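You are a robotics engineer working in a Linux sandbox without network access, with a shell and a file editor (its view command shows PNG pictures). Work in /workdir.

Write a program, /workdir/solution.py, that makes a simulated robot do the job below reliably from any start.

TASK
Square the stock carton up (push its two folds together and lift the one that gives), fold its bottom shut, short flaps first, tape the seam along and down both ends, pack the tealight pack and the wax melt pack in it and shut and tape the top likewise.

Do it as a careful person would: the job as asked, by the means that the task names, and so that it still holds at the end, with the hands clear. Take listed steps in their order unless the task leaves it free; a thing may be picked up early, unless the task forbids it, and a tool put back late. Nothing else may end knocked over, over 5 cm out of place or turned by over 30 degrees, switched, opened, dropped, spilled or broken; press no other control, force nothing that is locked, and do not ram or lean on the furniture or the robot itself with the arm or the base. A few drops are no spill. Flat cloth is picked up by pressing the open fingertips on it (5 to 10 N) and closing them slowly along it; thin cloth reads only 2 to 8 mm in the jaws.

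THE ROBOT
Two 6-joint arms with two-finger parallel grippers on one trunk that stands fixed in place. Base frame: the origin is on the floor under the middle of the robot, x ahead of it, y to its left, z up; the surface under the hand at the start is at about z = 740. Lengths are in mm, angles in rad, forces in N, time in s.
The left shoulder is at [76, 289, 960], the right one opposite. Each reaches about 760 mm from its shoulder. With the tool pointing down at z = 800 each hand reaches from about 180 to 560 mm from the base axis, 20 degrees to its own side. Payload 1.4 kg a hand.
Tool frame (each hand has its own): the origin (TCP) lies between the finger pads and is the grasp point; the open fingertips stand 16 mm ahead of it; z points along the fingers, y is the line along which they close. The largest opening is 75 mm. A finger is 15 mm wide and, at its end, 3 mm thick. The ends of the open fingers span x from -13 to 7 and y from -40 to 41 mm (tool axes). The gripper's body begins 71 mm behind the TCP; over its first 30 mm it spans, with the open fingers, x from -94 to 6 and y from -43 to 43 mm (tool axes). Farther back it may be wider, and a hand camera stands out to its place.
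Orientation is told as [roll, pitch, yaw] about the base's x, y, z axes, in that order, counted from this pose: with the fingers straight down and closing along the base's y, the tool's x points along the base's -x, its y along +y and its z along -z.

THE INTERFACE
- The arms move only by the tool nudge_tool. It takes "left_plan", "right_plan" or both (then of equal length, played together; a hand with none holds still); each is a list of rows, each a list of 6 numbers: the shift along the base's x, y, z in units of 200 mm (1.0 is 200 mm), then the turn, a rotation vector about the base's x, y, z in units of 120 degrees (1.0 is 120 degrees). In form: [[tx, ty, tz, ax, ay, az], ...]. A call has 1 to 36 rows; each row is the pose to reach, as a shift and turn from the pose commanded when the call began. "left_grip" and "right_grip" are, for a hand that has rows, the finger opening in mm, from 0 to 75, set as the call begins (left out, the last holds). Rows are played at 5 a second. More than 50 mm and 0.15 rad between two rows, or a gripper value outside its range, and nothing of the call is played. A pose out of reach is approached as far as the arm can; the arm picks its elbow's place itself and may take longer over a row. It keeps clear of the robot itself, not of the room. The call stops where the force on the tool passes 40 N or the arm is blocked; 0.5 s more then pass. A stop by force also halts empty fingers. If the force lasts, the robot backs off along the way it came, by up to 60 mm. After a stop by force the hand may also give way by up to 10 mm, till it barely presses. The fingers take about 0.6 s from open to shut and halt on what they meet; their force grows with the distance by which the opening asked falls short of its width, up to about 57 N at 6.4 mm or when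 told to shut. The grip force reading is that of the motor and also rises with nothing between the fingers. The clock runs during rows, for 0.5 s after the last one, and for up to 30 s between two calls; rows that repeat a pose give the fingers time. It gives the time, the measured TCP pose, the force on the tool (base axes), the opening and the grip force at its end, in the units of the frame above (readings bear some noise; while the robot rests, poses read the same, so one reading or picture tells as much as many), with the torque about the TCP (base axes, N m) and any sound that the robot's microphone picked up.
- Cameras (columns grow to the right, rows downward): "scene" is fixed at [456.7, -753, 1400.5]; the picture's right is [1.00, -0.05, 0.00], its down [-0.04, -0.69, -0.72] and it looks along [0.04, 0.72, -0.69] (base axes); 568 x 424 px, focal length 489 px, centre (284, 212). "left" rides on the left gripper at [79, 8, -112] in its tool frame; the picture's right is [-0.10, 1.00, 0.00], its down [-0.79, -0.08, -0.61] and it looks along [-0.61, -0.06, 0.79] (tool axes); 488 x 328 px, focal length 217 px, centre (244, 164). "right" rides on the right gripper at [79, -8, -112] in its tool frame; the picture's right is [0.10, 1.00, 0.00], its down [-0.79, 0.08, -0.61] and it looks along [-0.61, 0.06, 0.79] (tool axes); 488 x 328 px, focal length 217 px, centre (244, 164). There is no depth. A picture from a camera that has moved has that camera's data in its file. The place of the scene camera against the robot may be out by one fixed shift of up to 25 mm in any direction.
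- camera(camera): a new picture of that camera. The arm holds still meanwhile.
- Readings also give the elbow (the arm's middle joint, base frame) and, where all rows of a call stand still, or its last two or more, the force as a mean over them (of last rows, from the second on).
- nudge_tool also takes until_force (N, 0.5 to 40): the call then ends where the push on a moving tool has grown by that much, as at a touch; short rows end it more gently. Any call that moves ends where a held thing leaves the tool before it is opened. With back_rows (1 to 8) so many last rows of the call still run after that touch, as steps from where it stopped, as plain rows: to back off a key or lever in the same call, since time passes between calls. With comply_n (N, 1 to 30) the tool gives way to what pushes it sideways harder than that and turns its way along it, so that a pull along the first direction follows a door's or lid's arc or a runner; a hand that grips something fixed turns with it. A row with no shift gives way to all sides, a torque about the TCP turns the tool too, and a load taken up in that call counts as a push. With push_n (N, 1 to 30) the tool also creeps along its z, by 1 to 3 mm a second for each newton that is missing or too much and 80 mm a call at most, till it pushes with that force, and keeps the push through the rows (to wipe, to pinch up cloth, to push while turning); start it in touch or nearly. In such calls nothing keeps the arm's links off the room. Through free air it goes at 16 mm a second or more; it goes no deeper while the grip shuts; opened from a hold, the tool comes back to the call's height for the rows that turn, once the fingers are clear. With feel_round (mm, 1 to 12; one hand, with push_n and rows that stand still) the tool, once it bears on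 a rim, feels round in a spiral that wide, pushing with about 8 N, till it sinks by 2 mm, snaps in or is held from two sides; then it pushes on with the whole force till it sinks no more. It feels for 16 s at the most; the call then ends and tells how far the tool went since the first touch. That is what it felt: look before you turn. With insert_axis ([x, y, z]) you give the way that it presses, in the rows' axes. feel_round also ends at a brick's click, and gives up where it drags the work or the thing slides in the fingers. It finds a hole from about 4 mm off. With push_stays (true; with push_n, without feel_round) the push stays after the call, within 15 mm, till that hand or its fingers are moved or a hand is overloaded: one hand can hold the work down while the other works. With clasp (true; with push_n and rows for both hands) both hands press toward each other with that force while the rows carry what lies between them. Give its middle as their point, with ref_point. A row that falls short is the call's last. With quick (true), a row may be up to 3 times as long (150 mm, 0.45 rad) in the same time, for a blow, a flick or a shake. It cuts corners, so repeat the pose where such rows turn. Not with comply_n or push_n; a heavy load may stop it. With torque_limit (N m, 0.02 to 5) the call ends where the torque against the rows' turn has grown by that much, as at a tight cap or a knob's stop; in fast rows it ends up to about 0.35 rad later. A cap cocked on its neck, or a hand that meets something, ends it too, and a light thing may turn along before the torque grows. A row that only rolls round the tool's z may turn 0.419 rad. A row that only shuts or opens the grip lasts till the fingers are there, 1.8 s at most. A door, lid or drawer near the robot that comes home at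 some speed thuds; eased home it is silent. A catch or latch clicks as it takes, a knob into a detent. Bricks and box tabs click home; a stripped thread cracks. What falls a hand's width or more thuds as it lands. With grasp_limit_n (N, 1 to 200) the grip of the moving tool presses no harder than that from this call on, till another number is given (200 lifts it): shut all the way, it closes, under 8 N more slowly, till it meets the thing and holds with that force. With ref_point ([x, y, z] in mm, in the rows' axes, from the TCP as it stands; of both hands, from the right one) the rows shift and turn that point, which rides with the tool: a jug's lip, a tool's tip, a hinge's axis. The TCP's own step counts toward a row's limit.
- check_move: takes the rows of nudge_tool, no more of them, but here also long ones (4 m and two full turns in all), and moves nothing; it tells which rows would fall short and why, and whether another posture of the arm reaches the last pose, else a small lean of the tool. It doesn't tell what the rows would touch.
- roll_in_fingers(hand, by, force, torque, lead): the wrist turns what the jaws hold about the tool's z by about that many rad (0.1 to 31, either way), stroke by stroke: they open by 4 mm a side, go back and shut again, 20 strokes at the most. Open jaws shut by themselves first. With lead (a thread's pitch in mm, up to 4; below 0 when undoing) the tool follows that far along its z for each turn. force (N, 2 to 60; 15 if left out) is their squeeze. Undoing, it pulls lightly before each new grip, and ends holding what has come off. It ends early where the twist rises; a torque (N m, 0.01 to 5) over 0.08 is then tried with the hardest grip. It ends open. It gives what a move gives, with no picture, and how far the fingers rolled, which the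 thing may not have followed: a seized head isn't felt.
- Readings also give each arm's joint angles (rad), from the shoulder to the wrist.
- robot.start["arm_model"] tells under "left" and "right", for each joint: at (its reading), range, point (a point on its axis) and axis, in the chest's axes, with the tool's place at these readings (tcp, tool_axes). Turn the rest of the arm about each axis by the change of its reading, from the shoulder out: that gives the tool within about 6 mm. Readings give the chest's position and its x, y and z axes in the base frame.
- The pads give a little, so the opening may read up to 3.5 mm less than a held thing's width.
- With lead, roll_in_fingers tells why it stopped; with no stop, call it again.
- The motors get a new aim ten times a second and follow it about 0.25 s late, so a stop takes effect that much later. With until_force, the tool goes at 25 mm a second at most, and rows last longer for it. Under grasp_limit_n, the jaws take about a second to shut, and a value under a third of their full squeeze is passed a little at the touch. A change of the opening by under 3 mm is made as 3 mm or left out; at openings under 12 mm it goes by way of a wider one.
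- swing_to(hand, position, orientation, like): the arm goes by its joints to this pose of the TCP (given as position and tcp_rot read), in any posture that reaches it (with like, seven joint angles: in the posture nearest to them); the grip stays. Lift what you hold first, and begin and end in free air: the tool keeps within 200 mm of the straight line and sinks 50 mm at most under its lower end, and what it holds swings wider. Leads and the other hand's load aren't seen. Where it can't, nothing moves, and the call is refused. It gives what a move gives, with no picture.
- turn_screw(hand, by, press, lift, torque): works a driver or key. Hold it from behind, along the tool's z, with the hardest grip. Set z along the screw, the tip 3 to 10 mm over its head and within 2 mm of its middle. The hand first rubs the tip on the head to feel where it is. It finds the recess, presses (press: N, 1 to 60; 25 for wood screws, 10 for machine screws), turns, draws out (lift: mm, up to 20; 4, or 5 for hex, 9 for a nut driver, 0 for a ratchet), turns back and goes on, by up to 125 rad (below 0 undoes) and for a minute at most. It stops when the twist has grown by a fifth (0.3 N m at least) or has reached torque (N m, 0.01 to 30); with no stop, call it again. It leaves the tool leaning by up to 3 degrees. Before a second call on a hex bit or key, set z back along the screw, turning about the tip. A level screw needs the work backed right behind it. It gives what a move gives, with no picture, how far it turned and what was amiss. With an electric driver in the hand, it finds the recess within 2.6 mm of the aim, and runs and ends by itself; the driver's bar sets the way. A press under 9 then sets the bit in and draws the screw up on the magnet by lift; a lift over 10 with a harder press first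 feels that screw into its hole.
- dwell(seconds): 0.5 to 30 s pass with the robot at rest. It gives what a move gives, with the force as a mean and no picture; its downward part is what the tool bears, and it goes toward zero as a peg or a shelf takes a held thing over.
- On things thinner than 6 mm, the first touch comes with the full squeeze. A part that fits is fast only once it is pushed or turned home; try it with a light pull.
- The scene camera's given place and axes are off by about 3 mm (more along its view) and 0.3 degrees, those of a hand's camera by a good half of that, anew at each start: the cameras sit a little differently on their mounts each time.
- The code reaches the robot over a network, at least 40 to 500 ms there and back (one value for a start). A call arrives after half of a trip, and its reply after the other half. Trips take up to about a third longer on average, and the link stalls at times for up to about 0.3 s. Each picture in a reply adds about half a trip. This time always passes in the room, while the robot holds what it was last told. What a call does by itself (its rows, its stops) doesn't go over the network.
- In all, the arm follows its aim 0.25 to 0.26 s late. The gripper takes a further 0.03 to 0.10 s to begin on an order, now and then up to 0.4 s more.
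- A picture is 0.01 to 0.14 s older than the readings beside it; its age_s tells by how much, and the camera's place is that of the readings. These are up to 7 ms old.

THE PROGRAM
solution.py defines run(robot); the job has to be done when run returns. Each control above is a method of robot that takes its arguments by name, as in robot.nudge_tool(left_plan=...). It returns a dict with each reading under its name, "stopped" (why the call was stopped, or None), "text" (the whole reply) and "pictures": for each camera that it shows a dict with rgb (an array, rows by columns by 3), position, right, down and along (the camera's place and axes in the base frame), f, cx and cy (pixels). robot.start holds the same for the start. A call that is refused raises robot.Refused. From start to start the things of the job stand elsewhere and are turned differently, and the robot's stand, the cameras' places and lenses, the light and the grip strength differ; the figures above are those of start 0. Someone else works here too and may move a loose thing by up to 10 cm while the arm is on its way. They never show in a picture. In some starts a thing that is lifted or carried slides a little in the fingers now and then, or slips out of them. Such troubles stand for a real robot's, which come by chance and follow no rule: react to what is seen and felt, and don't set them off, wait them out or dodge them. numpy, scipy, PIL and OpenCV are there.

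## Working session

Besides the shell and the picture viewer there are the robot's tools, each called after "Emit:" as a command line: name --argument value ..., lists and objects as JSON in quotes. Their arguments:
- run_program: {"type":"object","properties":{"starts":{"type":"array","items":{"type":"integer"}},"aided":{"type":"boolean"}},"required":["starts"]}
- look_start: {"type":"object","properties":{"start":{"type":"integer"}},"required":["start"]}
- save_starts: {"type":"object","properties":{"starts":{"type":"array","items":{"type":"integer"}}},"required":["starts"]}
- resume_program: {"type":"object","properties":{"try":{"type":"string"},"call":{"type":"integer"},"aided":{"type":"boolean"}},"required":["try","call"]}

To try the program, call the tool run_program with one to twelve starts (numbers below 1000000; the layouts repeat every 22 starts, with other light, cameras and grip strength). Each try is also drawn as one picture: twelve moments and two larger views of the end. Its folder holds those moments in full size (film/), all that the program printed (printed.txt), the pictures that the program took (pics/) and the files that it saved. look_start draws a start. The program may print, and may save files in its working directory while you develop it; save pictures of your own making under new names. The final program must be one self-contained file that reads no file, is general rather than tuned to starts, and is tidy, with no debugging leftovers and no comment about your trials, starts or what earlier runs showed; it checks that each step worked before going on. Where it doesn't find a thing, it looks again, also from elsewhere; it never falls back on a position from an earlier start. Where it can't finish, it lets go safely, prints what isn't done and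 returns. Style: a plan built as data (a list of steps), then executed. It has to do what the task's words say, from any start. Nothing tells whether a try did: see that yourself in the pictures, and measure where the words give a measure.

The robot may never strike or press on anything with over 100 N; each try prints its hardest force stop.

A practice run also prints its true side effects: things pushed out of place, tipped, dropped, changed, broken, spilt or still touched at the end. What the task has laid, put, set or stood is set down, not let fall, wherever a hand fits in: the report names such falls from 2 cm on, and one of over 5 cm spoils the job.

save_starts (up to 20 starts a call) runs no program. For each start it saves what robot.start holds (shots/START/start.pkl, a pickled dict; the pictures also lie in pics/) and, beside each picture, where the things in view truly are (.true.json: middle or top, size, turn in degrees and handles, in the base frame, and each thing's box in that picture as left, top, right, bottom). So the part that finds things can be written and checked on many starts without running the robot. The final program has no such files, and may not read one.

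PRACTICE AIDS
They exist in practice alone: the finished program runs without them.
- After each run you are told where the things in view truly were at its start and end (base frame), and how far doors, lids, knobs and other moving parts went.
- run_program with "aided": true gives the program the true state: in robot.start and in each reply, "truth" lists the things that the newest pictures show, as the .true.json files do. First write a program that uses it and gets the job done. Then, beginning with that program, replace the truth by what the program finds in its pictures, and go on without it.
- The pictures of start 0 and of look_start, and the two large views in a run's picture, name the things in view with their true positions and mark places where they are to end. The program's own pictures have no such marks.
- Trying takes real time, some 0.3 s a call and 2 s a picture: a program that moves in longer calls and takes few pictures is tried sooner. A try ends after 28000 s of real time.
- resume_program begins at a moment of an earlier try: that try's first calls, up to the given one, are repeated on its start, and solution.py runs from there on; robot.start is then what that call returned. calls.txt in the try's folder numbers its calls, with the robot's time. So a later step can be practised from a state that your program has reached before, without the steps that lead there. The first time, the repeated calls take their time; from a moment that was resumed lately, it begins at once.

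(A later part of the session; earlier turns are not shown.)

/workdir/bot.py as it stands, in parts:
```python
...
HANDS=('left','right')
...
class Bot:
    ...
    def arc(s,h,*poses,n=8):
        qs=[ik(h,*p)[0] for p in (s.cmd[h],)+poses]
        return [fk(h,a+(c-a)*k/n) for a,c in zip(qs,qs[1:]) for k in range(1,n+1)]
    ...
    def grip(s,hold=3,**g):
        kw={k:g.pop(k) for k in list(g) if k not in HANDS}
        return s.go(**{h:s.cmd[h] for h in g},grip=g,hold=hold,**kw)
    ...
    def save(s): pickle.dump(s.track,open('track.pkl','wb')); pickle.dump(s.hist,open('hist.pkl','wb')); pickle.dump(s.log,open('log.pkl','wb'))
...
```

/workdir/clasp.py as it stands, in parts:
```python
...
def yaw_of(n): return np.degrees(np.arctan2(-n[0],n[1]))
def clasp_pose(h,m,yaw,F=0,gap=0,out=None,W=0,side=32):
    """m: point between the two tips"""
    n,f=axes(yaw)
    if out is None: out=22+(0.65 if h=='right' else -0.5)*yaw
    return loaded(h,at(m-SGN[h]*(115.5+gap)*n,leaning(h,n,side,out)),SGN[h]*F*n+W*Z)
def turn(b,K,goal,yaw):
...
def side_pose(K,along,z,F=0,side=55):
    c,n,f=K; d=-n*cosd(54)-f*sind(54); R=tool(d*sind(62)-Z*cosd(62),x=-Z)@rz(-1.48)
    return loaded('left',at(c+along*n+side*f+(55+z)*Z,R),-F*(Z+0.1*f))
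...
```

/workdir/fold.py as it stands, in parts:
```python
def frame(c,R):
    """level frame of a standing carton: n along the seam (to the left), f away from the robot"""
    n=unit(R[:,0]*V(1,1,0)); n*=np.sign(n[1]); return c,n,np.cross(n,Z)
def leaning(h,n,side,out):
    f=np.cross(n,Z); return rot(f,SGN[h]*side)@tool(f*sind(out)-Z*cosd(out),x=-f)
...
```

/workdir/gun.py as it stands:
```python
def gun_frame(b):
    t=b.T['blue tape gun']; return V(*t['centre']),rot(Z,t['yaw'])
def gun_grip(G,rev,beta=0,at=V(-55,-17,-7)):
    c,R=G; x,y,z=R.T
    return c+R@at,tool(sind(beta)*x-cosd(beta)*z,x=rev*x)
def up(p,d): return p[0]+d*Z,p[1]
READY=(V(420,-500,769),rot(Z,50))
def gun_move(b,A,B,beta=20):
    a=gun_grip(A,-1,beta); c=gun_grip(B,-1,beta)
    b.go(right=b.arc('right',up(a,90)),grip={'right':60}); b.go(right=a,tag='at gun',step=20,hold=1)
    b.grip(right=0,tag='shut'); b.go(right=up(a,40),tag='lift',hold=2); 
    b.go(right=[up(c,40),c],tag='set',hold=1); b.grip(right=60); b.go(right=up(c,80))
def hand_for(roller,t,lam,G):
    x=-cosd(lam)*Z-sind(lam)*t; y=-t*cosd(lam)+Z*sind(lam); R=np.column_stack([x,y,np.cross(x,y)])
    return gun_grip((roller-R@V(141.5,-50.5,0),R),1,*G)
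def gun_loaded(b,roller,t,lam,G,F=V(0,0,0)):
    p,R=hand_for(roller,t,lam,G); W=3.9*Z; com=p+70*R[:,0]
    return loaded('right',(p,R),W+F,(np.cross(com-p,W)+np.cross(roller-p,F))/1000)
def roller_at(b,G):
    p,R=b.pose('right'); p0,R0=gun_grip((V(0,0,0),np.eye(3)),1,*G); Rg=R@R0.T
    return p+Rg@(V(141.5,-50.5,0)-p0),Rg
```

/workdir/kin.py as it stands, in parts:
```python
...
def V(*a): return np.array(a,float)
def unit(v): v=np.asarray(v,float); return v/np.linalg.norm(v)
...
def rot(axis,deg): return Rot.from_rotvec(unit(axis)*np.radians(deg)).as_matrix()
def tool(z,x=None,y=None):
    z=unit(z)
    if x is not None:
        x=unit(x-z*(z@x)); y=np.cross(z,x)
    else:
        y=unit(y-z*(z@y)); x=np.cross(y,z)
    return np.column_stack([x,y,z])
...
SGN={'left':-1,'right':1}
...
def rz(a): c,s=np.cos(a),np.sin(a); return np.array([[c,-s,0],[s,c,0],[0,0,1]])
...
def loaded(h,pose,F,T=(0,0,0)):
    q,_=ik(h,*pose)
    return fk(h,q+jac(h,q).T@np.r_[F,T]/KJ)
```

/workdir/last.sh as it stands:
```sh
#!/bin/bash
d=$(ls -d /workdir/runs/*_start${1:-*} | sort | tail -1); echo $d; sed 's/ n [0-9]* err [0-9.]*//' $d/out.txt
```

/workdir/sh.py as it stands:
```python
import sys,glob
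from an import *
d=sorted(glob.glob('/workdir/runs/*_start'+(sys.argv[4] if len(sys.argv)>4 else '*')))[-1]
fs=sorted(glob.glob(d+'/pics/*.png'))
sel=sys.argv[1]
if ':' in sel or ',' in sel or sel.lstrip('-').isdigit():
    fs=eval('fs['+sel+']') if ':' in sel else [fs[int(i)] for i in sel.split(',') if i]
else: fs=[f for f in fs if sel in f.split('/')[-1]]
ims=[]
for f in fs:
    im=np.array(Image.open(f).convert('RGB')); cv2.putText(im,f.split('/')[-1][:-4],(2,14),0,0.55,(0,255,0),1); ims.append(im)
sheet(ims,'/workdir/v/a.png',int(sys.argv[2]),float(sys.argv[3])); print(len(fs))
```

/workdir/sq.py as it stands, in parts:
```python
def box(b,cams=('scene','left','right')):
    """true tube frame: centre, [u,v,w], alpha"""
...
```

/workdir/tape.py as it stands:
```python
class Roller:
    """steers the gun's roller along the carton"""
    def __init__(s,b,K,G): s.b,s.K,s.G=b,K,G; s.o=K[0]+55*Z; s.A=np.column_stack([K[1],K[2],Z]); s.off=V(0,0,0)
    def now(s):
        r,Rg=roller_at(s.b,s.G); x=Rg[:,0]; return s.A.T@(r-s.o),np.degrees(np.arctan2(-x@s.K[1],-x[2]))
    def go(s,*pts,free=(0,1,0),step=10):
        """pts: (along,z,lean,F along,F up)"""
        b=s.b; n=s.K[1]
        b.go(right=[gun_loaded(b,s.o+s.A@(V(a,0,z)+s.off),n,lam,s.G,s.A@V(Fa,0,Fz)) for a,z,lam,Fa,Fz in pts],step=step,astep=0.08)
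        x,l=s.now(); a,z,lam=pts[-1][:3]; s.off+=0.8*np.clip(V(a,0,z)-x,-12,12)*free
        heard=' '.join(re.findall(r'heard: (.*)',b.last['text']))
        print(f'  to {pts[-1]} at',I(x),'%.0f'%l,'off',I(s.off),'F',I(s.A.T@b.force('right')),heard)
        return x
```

```bash
cd /workdir && ./last.sh | sed 's/ u (.*//' | uniq | tail -n +12 | grep -v '^     tip' ; python3 sh.py '-2:' 2 1.3
```

```text
[set] t=153.1 | R (394,-555,767) e(-3,-2,5) F(0,-0,4) w22
 settled gun {'right': '(0,1,-0)'}
[shut] t=168.6 | R (397,-551,761) e(-0,1,6) F(-0,-0,2) w22
[lift] t=170.0 | R (392,-559,846) e(-6,-6,-6) F(-1,0,-6) w22
[held] t=179.9 | L (395,-27,927) e(56,-52,82) F(-2,1,19) w45
  box (472,-80,870)
  to (-95, 45, -5, 0, 0) at (-94,4,48) -6 off (-1,-3,-2) F (-10,6,-0) 
  to (-95, 25, -5, 0, 0) at (-94,1,26) -6 off (-2,-4,-3) F (-8,5,-1) 
  to (-95, 12, -5, 0, -1.8) at (-92,-1,9) -6 off (-4,-3,-3) F (0,0,-1) 
  to (-145, -52, -8, 0, 0) at (-147,0,-53) -9 off (-2,-4,-2) F (3,-0,-2) 
  to (-125.5, -52, -8, 5.5, 0) at (-119,-3,-52) -10 off (-2,-1,-3) F (-8,2,-2) rip
  to (-125.5, -30, -8, 5.5, 0) at (-122,0,-31) -10 off (-2,-1,-2) F (-6,-1,-7) 
  to (-125.5, -8, -8, 5.5, 0) at (-120,1,-9) -10 off (-2,-2,-1) F (-5,-2,-8) rip
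  to (-108, 13, -3, 0, 0) at (-111,1,16) -4 off (0,-3,-1) F (-8,5,-1) 
  to (-106, 12, 0, 0, -7) at (-102,-7,9) -2 off (-3,2,-1) F (-5,2,3) 
  to (-80, 12, 4, 0, -7) at (-84,-1,9) 3 off (-0,3,-1) F (-6,2,5) 
  to (-50, 12, 12, 0, -7) at (-52,3,11) 11 off (1,1,-1) F (-3,0,2) rip, rip
  to (-15, 12, 20, 0, -7) at (-15,1,11) 19 off (1,0,-1) F (-4,3,5) rip
[aside] t=217.8 | L (479,-6,962) e(1,-0,4) F(-4,2,1) w0
[side] t=222.0 | L (478,-5,932) e(28,-25,100) F(-0,2,20) w0
  to (25, 12, 30, 0, -7) at (21,0,13) 30 off (4,0,-1) F (-2,3,4) rip
  to (65, 12, 40, 0, -7) at (65,-0,14) 40 off (3,0,-1) F (-3,4,4) rip
  to (85, 12, 45, 0, -7) at (85,-1,14) 44 off (3,1,-1) F (-2,0,4) rip
  to (102, 12, 49, 0, -7) at (98,0,15) 49 off (6,1,-1) F (-0,-2,3) rip
  to (128, -4, 49, 0, 0) at (132,4,2) 49 off (6,-2,-6) F (-1,-1,0) 
  to (125.5, -8, 49, -5, 0) at (116,-6,-4) 51 off (6,2,-9) F (6,-1,-4) rip
  to (125.5, -30, 49, -5, 0) at (117,-2,-29) 51 off (6,3,-10) F (4,-4,-1) rip
  to (125.5, -52, 49, -5, 0) at (117,1,-50) 51 off (6,3,-11) F (6,-0,-1) rip
  to (125.5, -52, 40, -4, 0) at (118,0,-56) 41 off (6,2,-8) F (4,-0,-9) snap
  to (125.5, -52, 31, -4, 0) at (121,8,-48) 33 off (6,-4,-11) F (5,-1,-6) 
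  to (125.5, -52, 22, -4, 0) at (124,11,-40) 24 off (6,-13,-20) F (6,1,-7) 
  to (150, -52, 22, 0, 0) at (156,-9,-67) 21 off (6,-6,-20) F (-1,5,-2) 
  to (175, 30, 22, 0, 0) at (183,-2,14) 21 off (6,-4,-20) F (-0,0,-7) 
  box (468,-73,870)
2
```

View /workdir/v/a.png

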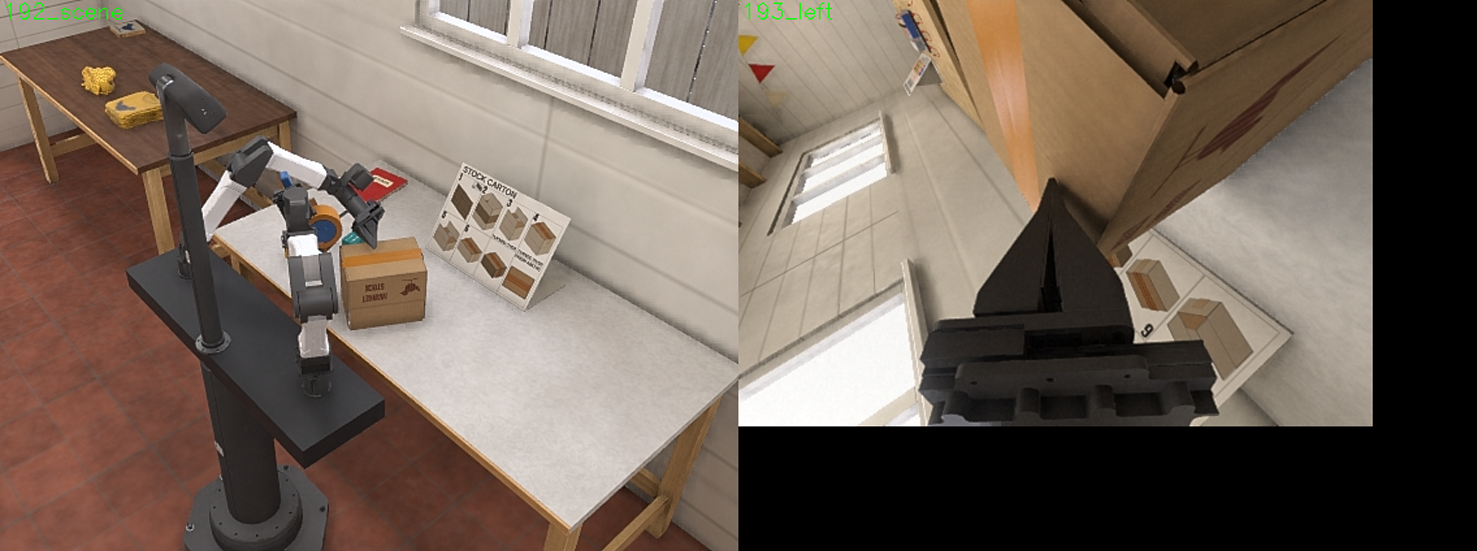

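```bash
cd /workdir
tail -4 runs/045_start9/calls.txt; cat >> clasp.py <<'E'
def put_gun(b,G):
    a=gun_grip(READY,1,*G)
    b.go(right=b.arc('right',up(b.cmd['right'],50),gun_loaded(b,V(560,-230,1010),unit(V(-1,2,0)),-5,G),loaded('right',up(a,130),3.9*Z),n=8),tag='back')
    b.go(right=[up(a,25),up(a,-2)],step=15,hold=1,tag='down'); b.grip(right=60); b.go(right=up(a,110))
def roll2(b,K,goal=(420,-100),final=515):
    c,n,f=K; y0=yaw_of(n); m0=c-58*f+10*Z; m1=V(goal[0]-58,goal[1],m0[2])
    def P(h,s,F=0,gap=0,dz=0): return clasp_pose(h,m0+(m1-m0)*s+dz*Z,y0*(1-s),F,gap)
    b.go(**{h:b.arc(h,clasp_pose(h,m0+100*Z-20*f,y0,gap=50,out=30+(0.5 if h=='right' else -0.5)*y0)) for h in HANDS},grip={'left':0,'right':0})
    b.go(**{h:[P(h,0,gap=20),P(h,0,gap=5)] for h in HANDS},tag='near')
    b.go(**{h:P(h,0,9) for h in HANDS},tag='clasp',step=10)
    b.go(**{h:[P(h,s,9) for s in np.linspace(0.125,1,8)] for h in HANDS},tag='turn',step=12,astep=0.07,hold=1); box(b,['scene'])
    def Q(h,th,F=9,gap=0,dx=0,dz=0):
        e=V(goal[0]+83.5-np.interp(th,[0,35],[0,40])+dx,goal[1],740+dz); m=e+rot(Y,th)@V(-141.5,0,141)
        return clasp_pose(h,m,0,F,gap,out=np.interp(th,[0,90],[25,35]),W=0.5)
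    for A in ((10,20,30),(40,50,60),(70,80,90)):
        b.go(**{h:[Q(h,a) for a in A] for h in HANDS},step=12,hold=1,tag=str(A[-1])); box(b,['scene'])
    dx=final-(goal[0]+83.5-40+131)
    b.go(**{h:Q(h,90,dx=dx,dz=-2) for h in HANDS},step=12,hold=1,tag='pull'); box(b,['scene'])
    b.go(**{h:[Q(h,90,0,0,dx),Q(h,90,0,25,dx),Q(h,90,0,50,dx-60,80)] for h in HANDS},step=15,tag='free')
E
cat > e4.py <<'E'
def run(robot):
    b=Bot(robot,'045_start9'); G=(0,V(-55,-17,-7))
    K=frame(*box(b,['scene','left'])[:2]); c,n,f=K
    b.go(left=[side_pose(K,25,0,2),side_pose(K,25,40),side_pose(K,60,90,side=130)],step=15)
    put_gun(b,G)
    b.go(left=b.arc('left',(c+200*n+110*Z,tool(-n-0.9*Z,x=-Z))),right=b.arc('right',(c-220*n+100*Z-60*f,tool(0.5*n+f-0.6*Z,x=-Z))),grip={'left':75,'right':75})
    K=frame(*box(b)[:2]); b.save()
    roll2(b,K); box(b); b.save()
E
./mk.sh sq.py fold.py gun.py tape.py clasp.py e4.py; python3 dry.py runs/045_start9 -1 | head -20
```

```text
156 242.2 s nudge_tool
157 245.0 s nudge_tool
158 245.1 s camera
159 245.3 s camera
  !! out of reach None right 7 of 40 33 [-0.26, 1.08, 0.46, 1.54, 0.65, -1.03] [-0.17, 1.18, 0.24, 1.65, 0.49, -1.49]
  !! out of reach None right 3 of 16 0 [-0.17, 1.14, 0.31, 1.61, 0.49, -1.44] [-0.17, 1.1, 0.39, 1.55, 0.5, -1.33]
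dry ok
```

```bash
cd /workdir && cat > e4.py <<'E'
def run(robot):
    b=Bot(robot,'045_start9'); G=(0,V(-55,-17,-7))
    K=frame(*box(b,['scene','left'])[:2]); c,n,f=K
    b.go(left=[side_pose(K,25,0,2),side_pose(K,25,40),side_pose(K,60,90,side=130)],step=15)
    put_gun(b,G)
    b.go(left=b.arc('left',(c+200*n+110*Z,tool(-n-0.9*Z,x=-Z))),right=b.arc('right',(V(480,-300,1000),tool(V(1,0.5,-1),x=-Z))),grip={'left':75,'right':75})
    K=frame(*box(b)[:2]); b.save()
    roll2(b,K)
    b.go(**{h:b.arc(h,(V(480,-100-SGN[h]*230,900),tool(V(0.3,SGN[h],-0.8),x=-Z))) for h in HANDS},grip={'left':75,'right':75})
    box(b); b.save()
E
./mk.sh sq.py fold.py gun.py tape.py clasp.py e4.py; python3 dry.py runs/045_start9 -1 | head -20
```

```text
dry ok
```

Emit:
resume_program --try "045_start9" --call 159 --aided true

```text
start 9: the program crashed; ended at 280 s after 13 calls; force stops 0; side effects: none; picture: runs/046_start9/film.png
truly, at the start (base frame, mm): stock carton middle [473.0, -70.0, 742.0], turned -90.0 degrees; tealight pack middle [422.0, 255.0, 760.0], turned 95.0 degrees; stock carton inside top [428.0, -70.0, 823.0], turned -90.0 degrees; wax melt pack middle [617.0, 223.0, 758.0], turned -167.0 degrees; blue tape gun middle [502.0, -491.0, 769.0], turned 10.0 degrees; stock carton back bottom flap middle [382.0, -230.0, 751.0], turned to 0.0 degrees (shut 90.0, open 0.0); stock carton back wall middle [473.0, -230.0, 751.0], turned to 178.0 degrees (shut 90.0, open 0.0); stock carton back top flap middle [564.0, -230.0, 751.0], turned to 0.0 degrees (shut 90.0, open 0.0)
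truly, at the end (base frame, mm): stock carton middle [381.0, -95.0, 871.0], turned -25.0 degrees; tealight pack middle [422.0, 255.0, 760.0], turned 95.0 degrees; stock carton inside top [415.0, -21.0, 916.0], turned -25.0 degrees; wax melt pack middle [617.0, 223.0, 758.0], turned -167.0 degrees; stock carton left bottom flap middle [353.0, 7.0, 917.0], turned to 91.3 degrees (shut 90.0, open 0.0); stock carton right bottom flap middle [483.0, -52.0, 915.0], turned to 94.4 degrees (shut 90.0, open 0.0); stock carton left wall middle [317.0, 25.0, 871.0], turned to 87.8 degrees (shut 90.0, open 0.0); stock carton right wall middle [519.0, -70.0, 871.0], turned to 87.8 degrees (shut 90.0, open 0.0); stock carton front bottom flap middle [398.0, -58.0, 922.0], turned to 90.3 degrees (shut 90.0, open 0.0); stock carton back bottom flap middle [438.0, 13.0, 922.0], turned to 90.4 degrees (shut 90.0, open 0.0); stock carton left top flap middle [318.0, 25.0, 784.0], turned to 0.9 degrees (shut 90.0, open 0.0); stock carton back wall middle [456.0, 50.0, 871.0], turned to 92.2 degrees (shut 90.0, open 0.0); stock carton front top flap middle [381.0, -95.0, 780.0], turned to 0.7 degrees (shut 90.0, open 0.0); carton leaflet middle [867.0, -150.0, 873.0], turned -90.0 degrees; blue tape gun middle [429.0, -508.0, 769.0], turned 47.0 degrees
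truly, parts that move: stock carton back bottom flap turns from 90 (shut) to 0 (open) degrees: 0 at the start, 0 to 90.4 on the way, 90.4 at the end; stock carton back wall turns from 90 (shut) to 0 (open) degrees: 178 at the start, 91.9 to 178 on the way, 92.2 at the end; stock carton back top flap turns from 90 (shut) to 0 (open) degrees: 0 at the start, 0 to 6 on the way, 2 at the end; stock carton front bottom flap turns from 90 (shut) to 0 (open) degrees: 46.9 at the start, 46.9 to 90.3 on the way, 90.3 at the end; stock carton right bottom flap turns from 90 (shut) to 0 (open) degrees: 94.8 at the start, 94.4 to 94.8 on the way, 94.4 at the end; stock carton left bottom flap turns from 90 (shut) to 0 (open) degrees: 89.3 at the start, 89.2 to 91.3 on the way, 91.3 at the end; stock carton right wall turns from 90 (shut) to 0 (open) degrees: 88.1 at the start, 87.6 to 88.1 on the way, 87.8 at the end; stock carton front top flap turns from 90 (shut) to 0 (open) degrees: 0.5 at the start, -1 to 1.4 on the way, 0.7 at the end
Traceback (most recent call last):
  File "solution.py", line 397, in run
    roll2(b,K)
    ~~~~~^^^^^
  File "solution.py", line 378, in roll2
    b.go(**{h:b.arc(h,clasp_pose(h,m0+100*Z-20*f,y0,gap=50,out=30+(0.5 if h=='right' else -0.5)*y0)) for h in HANDS},grip={'left':0,'right':0})
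    ~~~~^^^^^^^^^^^^^^^^^^^^^^^^^^^^^^^^^^^^^^^^^^^^^^^^^^^^^^^^^^^^^^^^^^^^^^^^^^^^^^^^^^^^^^^^^^^^^^^^^^^^^^^^^^^^^^^^^^^^^^^^^^^^^^^^^^^^^^^
  File "solution.py", line 123, in go
    s.show('REACH'); s.save(); raise RuntimeError('reach')
                               ^^^^^^^^^^^^^^^^^^^^^^^^^^^
RuntimeError: reach
```

```bash
cd /workdir && ./last.sh | uniq ; python3 sh.py '2:' 4 0.65
```

```text
/workdir/runs/046_start9
resume 245.0 245.4
  box (445,-48,870) u (89,-45,-0) v (-0,-0,-100) a 87.8 bb=90 bt=4 fb=90 lb=91 rb=94
[back] t=263.2 | R (398,-558,898) e(-4,-4,-6) F(-6,6,-6) w22
[down] t=266.0 | R (404,-555,771) e(7,-2,11) F(-0,1,2) w22
  box (418,-23,870) u (90,-43,0) v (0,0,-100) a 87.8 bb=90 fb=90 lb=91 rb=94
  !! out of reach None left 2 of 16 14 [1.13, -0.18, 2.08, 0.75, 1.89, 2.06] [1.13, -0.17, 2.07, 0.77, 1.88, 2.17]
[REACH] t=280.4 | L (230,-16,994) e(2,2,-0) F(-0,1,0) w0 | R (534,-179,992) e(2,-1,5) F(-9,3,-3) w0
     > left hand out of reach, approached as far as the arm can: row 16 (row 16: joint 6 at its end (1 is at the shoulder); short by 3.0 mm and 0.105 rad)
4
```

View /workdir/v/a.png

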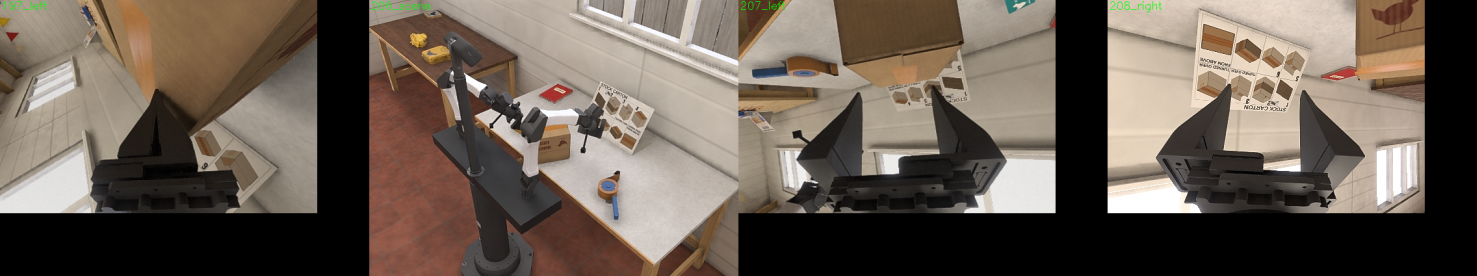

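```bash
cd /workdir && ls runs/046_start9/film runs/046_start9/pics | tr '\n' ' '; python3 - <<'E'
from PIL import Image
import glob
P=sorted(glob.glob('runs/046_start9/pics/*.png'))
o=Image.new('RGB',(1460,820))
o.paste(Image.open(P[-2]).crop((90,0,340,150)).resize((750,450),Image.BICUBIC),(0,0))
o.paste(Image.open([p for p in P if 'scene' in p][-2]).crop((200,120,380,280)).resize((540,480),Image.BICUBIC),(760,0))
F=sorted(glob.glob('runs/046_start9/film/*'))
for i,k in enumerate((0,3,5,7)): o.paste(Image.open(F[k]).crop((240,100,420,270)).resize((360,340),Image.BICUBIC),(365*i,480))
o.save('v/a.png')
E
```

```text
runs/046_start9/film: 00_127s.png 01_138s.png 02_156s.png 03_164s.png 04_174s.png 05_188s.png 06_212s.png 07_225s.png 08_238s.png 09_246s.png 10_276s.png 11_280s.png  runs/046_start9/pics: 195_left.json 195_left.png 196_scene.json 196_scene.png 197_left.json 197_left.png 206_scene.json 206_scene.png 207_left.json 207_left.png 208_right.json 208_right.png 
```

View /workdir/v/a.png

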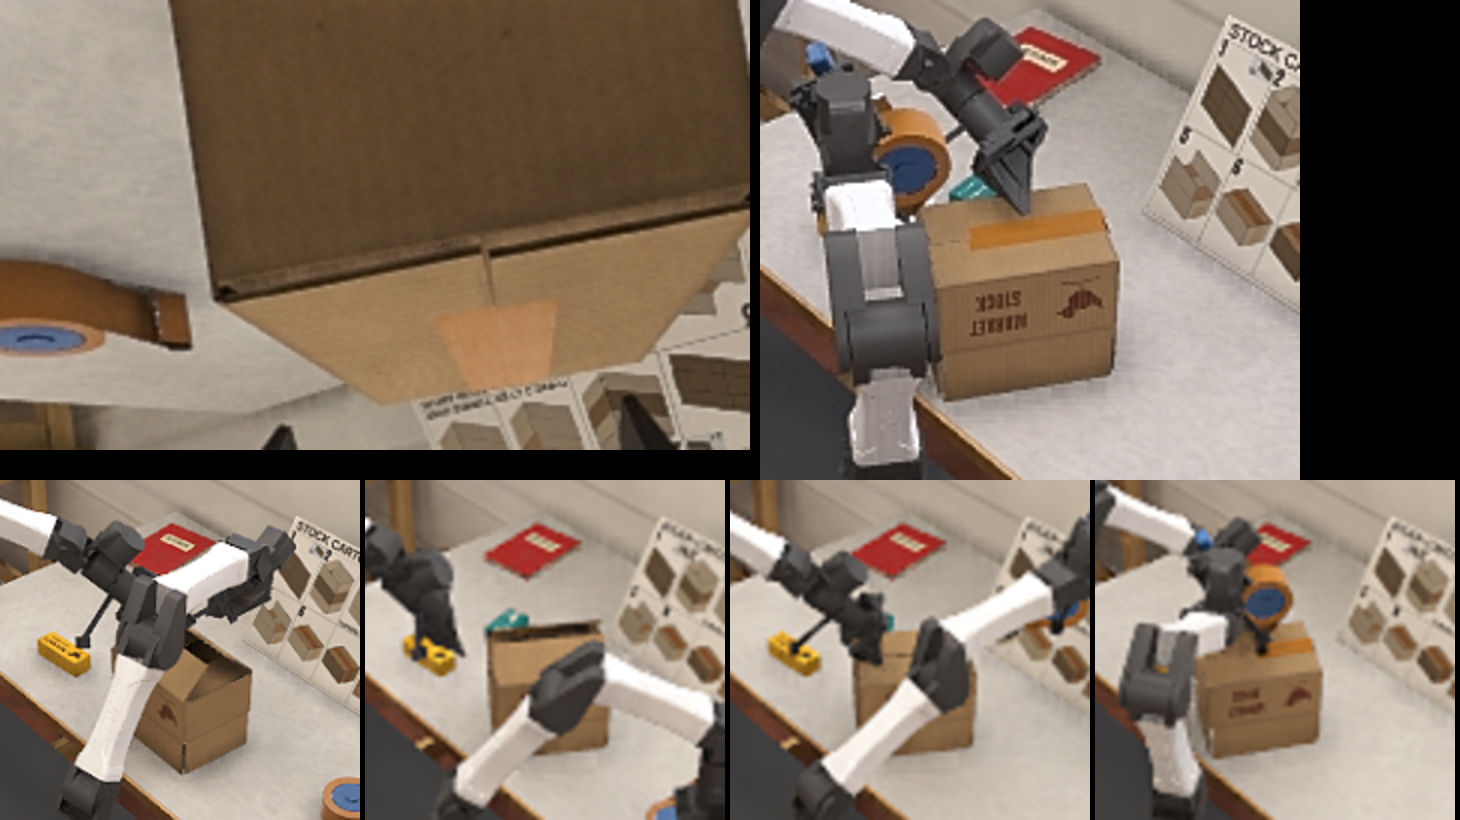

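```bash
cd /workdir
tail -6 runs/046_start9/calls.txt; python3 - <<'E'
s=open('/workdir/clasp.py').read()
s=s.replace("leaning(h,n,side,out)),SGN[h]*F*n+W*Z)","leaning(h,n,side,out)@rz(np.radians(0.4*yaw*(h=='left')))),SGN[h]*F*n+W*Z)")
open('/workdir/clasp.py','w').write(s)
E
cat > e4.py <<'E'
def run(robot):
    b=Bot(robot,'046_start9'); G=(0,V(-55,-17,-7))
    K=frame(*box(b)[:2]); b.save()
    roll2(b,K)
    b.go(**{h:b.arc(h,(V(480,-100-SGN[h]*230,900),tool(V(0.3,SGN[h],-0.8),x=-Z))) for h in HANDS},grip={'left':75,'right':75})
    box(b); b.save()
E
./mk.sh sq.py fold.py gun.py tape.py clasp.py e4.py; python3 dry.py runs/046_start9 -1 | head -20
```

```text
167 269.0 s nudge_tool
168 276.2 s nudge_tool
169 276.3 s camera
170 276.4 s camera
171 276.6 s camera
172 280.4 s nudge_tool
dry ok
```

Emit:
resume_program --try "046_start9" --call 168 --aided true

```text
start 9: the program ran to its end; ended at 306 s after 21 calls; force stops 0; side effects: none; picture: runs/047_start9/film.png
truly, at the start (base frame, mm): stock carton middle [473.0, -70.0, 742.0], turned -90.0 degrees; tealight pack middle [422.0, 255.0, 760.0], turned 95.0 degrees; stock carton inside top [428.0, -70.0, 823.0], turned -90.0 degrees; wax melt pack middle [617.0, 223.0, 758.0], turned -167.0 degrees; blue tape gun middle [502.0, -491.0, 769.0], turned 10.0 degrees; stock carton back bottom flap middle [382.0, -230.0, 751.0], turned to 0.0 degrees (shut 90.0, open 0.0); stock carton back wall middle [473.0, -230.0, 751.0], turned to 178.0 degrees (shut 90.0, open 0.0); stock carton back top flap middle [564.0, -230.0, 751.0], turned to 0.0 degrees (shut 90.0, open 0.0)
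truly, at the end (base frame, mm): stock carton middle [517.0, -100.0, 905.0], turned -92.0 degrees; tealight pack middle [422.0, 255.0, 760.0], turned 95.0 degrees; wax melt pack middle [617.0, 223.0, 758.0], turned -167.0 degrees; stock carton left wall middle [521.0, 9.0, 823.0], turned to 87.8 degrees (shut 90.0, open 0.0); stock carton left top flap middle [434.0, 12.0, 823.0], turned to 0.9 degrees (shut 90.0, open 0.0); stock carton right wall middle [512.0, -214.0, 823.0], turned to 87.8 degrees (shut 90.0, open 0.0); stock carton right top flap middle [425.0, -211.0, 824.0], turned to 0.1 degrees (shut 90.0, open 0.0); blue tape gun middle [431.0, -510.0, 769.0], turned 48.0 degrees; stock carton front top flap middle [426.0, -96.0, 906.0], turned to -0.6 degrees (shut 90.0, open 0.0); stock carton front bottom flap middle [567.0, -101.0, 865.0], turned to 90.2 degrees (shut 90.0, open 0.0); stock carton back bottom flap middle [567.0, -108.0, 782.0], turned to 90.4 degrees (shut 90.0, open 0.0); stock carton back wall middle [517.0, -106.0, 742.0], turned to 92.2 degrees (shut 90.0, open 0.0); stock carton back top flap middle [425.0, -102.0, 743.0], turned to 1.3 degrees (shut 90.0, open 0.0); carton leaflet middle [867.0, -150.0, 873.0], turned -90.0 degrees
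truly, parts that move: stock carton back bottom flap turns from 90 (shut) to 0 (open) degrees: 0 at the start, 0 to 90.4 on the way, 90.4 at the end; stock carton back wall turns from 90 (shut) to 0 (open) degrees: 178 at the start, 92.2 to 178 on the way, 92.2 at the end; stock carton back top flap turns from 90 (shut) to 0 (open) degrees: 0 at the start, 0 to 4.4 on the way, 1.3 at the end; stock carton front bottom flap turns from 90 (shut) to 0 (open) degrees: 90.3 at the start, 90.2 to 90.3 on the way, 90.2 at the end; stock carton front top flap turns from 90 (shut) to 0 (open) degrees: 1.4 at the start, -0.6 to 1.4 on the way, -0.6 at the end; stock carton left bottom flap turns from 90 (shut) to 0 (open) degrees: 91.3 at the start, 90.7 to 91.3 on the way, 90.7 at the end; stock carton left wall turns from 90 (shut) to 0 (open) degrees: 87.8 at the start, 87.8 to 87.8 on the way, 87.8 at the end; stock carton right bottom flap turns from 90 (shut) to 0 (open) degrees: 94.4 at the start, 93.2 to 94.4 on the way, 93.2 at the end
```

```bash
cd /workdir && ./last.sh | uniq ; python3 sh.py '3:' 4 0.65
```

```text
/workdir/runs/047_start9
resume 276.2 276.1
  box (418,-23,870) u (90,-43,0) v (0,-0,-100) a 87.8 bb=90 fb=90 lb=91 rb=94
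[near] t=282.0 | L (278,-18,895) e(-0,-1,1) F(-5,4,-1) w0 | R (502,-141,893) e(2,0,6) F(6,-3,-2) w0
[clasp] t=284.0 | L (284,-23,898) e(-45,17,-35) F(-15,9,-1) w0 | R (498,-139,893) e(45,-22,7) F(16,-6,-3) w0
[turn] t=288.1 | L (350,21,897) e(-5,34,-24) F(-6,10,2) w0 | R (363,-225,900) e(18,-30,-4) F(7,-10,-0) w0
  box (428,-106,872) u (1,-100,2) v (-0,-2,-100) a 87.8 bb=90 fb=90 lb=91 rb=94
[30] t=290.6 | L (407,22,944) e(3,38,-29) F(-4,10,-1) w0 | R (414,-222,953) e(15,-32,-4) F(-6,-8,-2) w0
  box (472,-108,897) u (-2,-100,5) v (-40,-4,-92) a 87.8 bb=90 fb=90 lb=91 rb=94
[60] t=293.4 | L (511,18,956) e(16,41,-13) F(-5,9,-1) w0 | R (512,-223,954) e(18,-41,-3) F(-6,-8,-2) w0
  box (548,-108,881) u (-3,-100,0) v (-78,2,-62) a 87.8 bb=90 bt=4 fb=90 lb=91 rb=94
[90] t=296.2 | L (598,18,906) e(19,50,-12) F(-7,11,1) w0 | R (598,-220,903) e(16,-48,-3) F(-10,-7,-2) w0
  box (591,-105,824) u (-2,-100,0) v (-100,2,0) a 87.8 bb=90 fb=90 lb=91 rb=94
[pull] t=298.6 | L (527,21,905) e(23,46,-14) F(8,6,-1) w0 | R (522,-219,903) e(19,-39,-1) F(5,-8,0) w0
  box (518,-103,823) u (-5,-100,0) v (-100,5,-0) a 87.8 bb=90 fb=90 lb=91 rb=93
[free] t=301.9 | L (458,72,976) e(1,1,-0) F(4,-1,-0) w0 | R (458,-273,978) e(1,-1,4) F(6,-0,-1) w0
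  box (516,-103,823) u (-4,-100,0) v (-100,4,0) a 87.8 bb=90 fb=90 lb=91 rb=93
8
```

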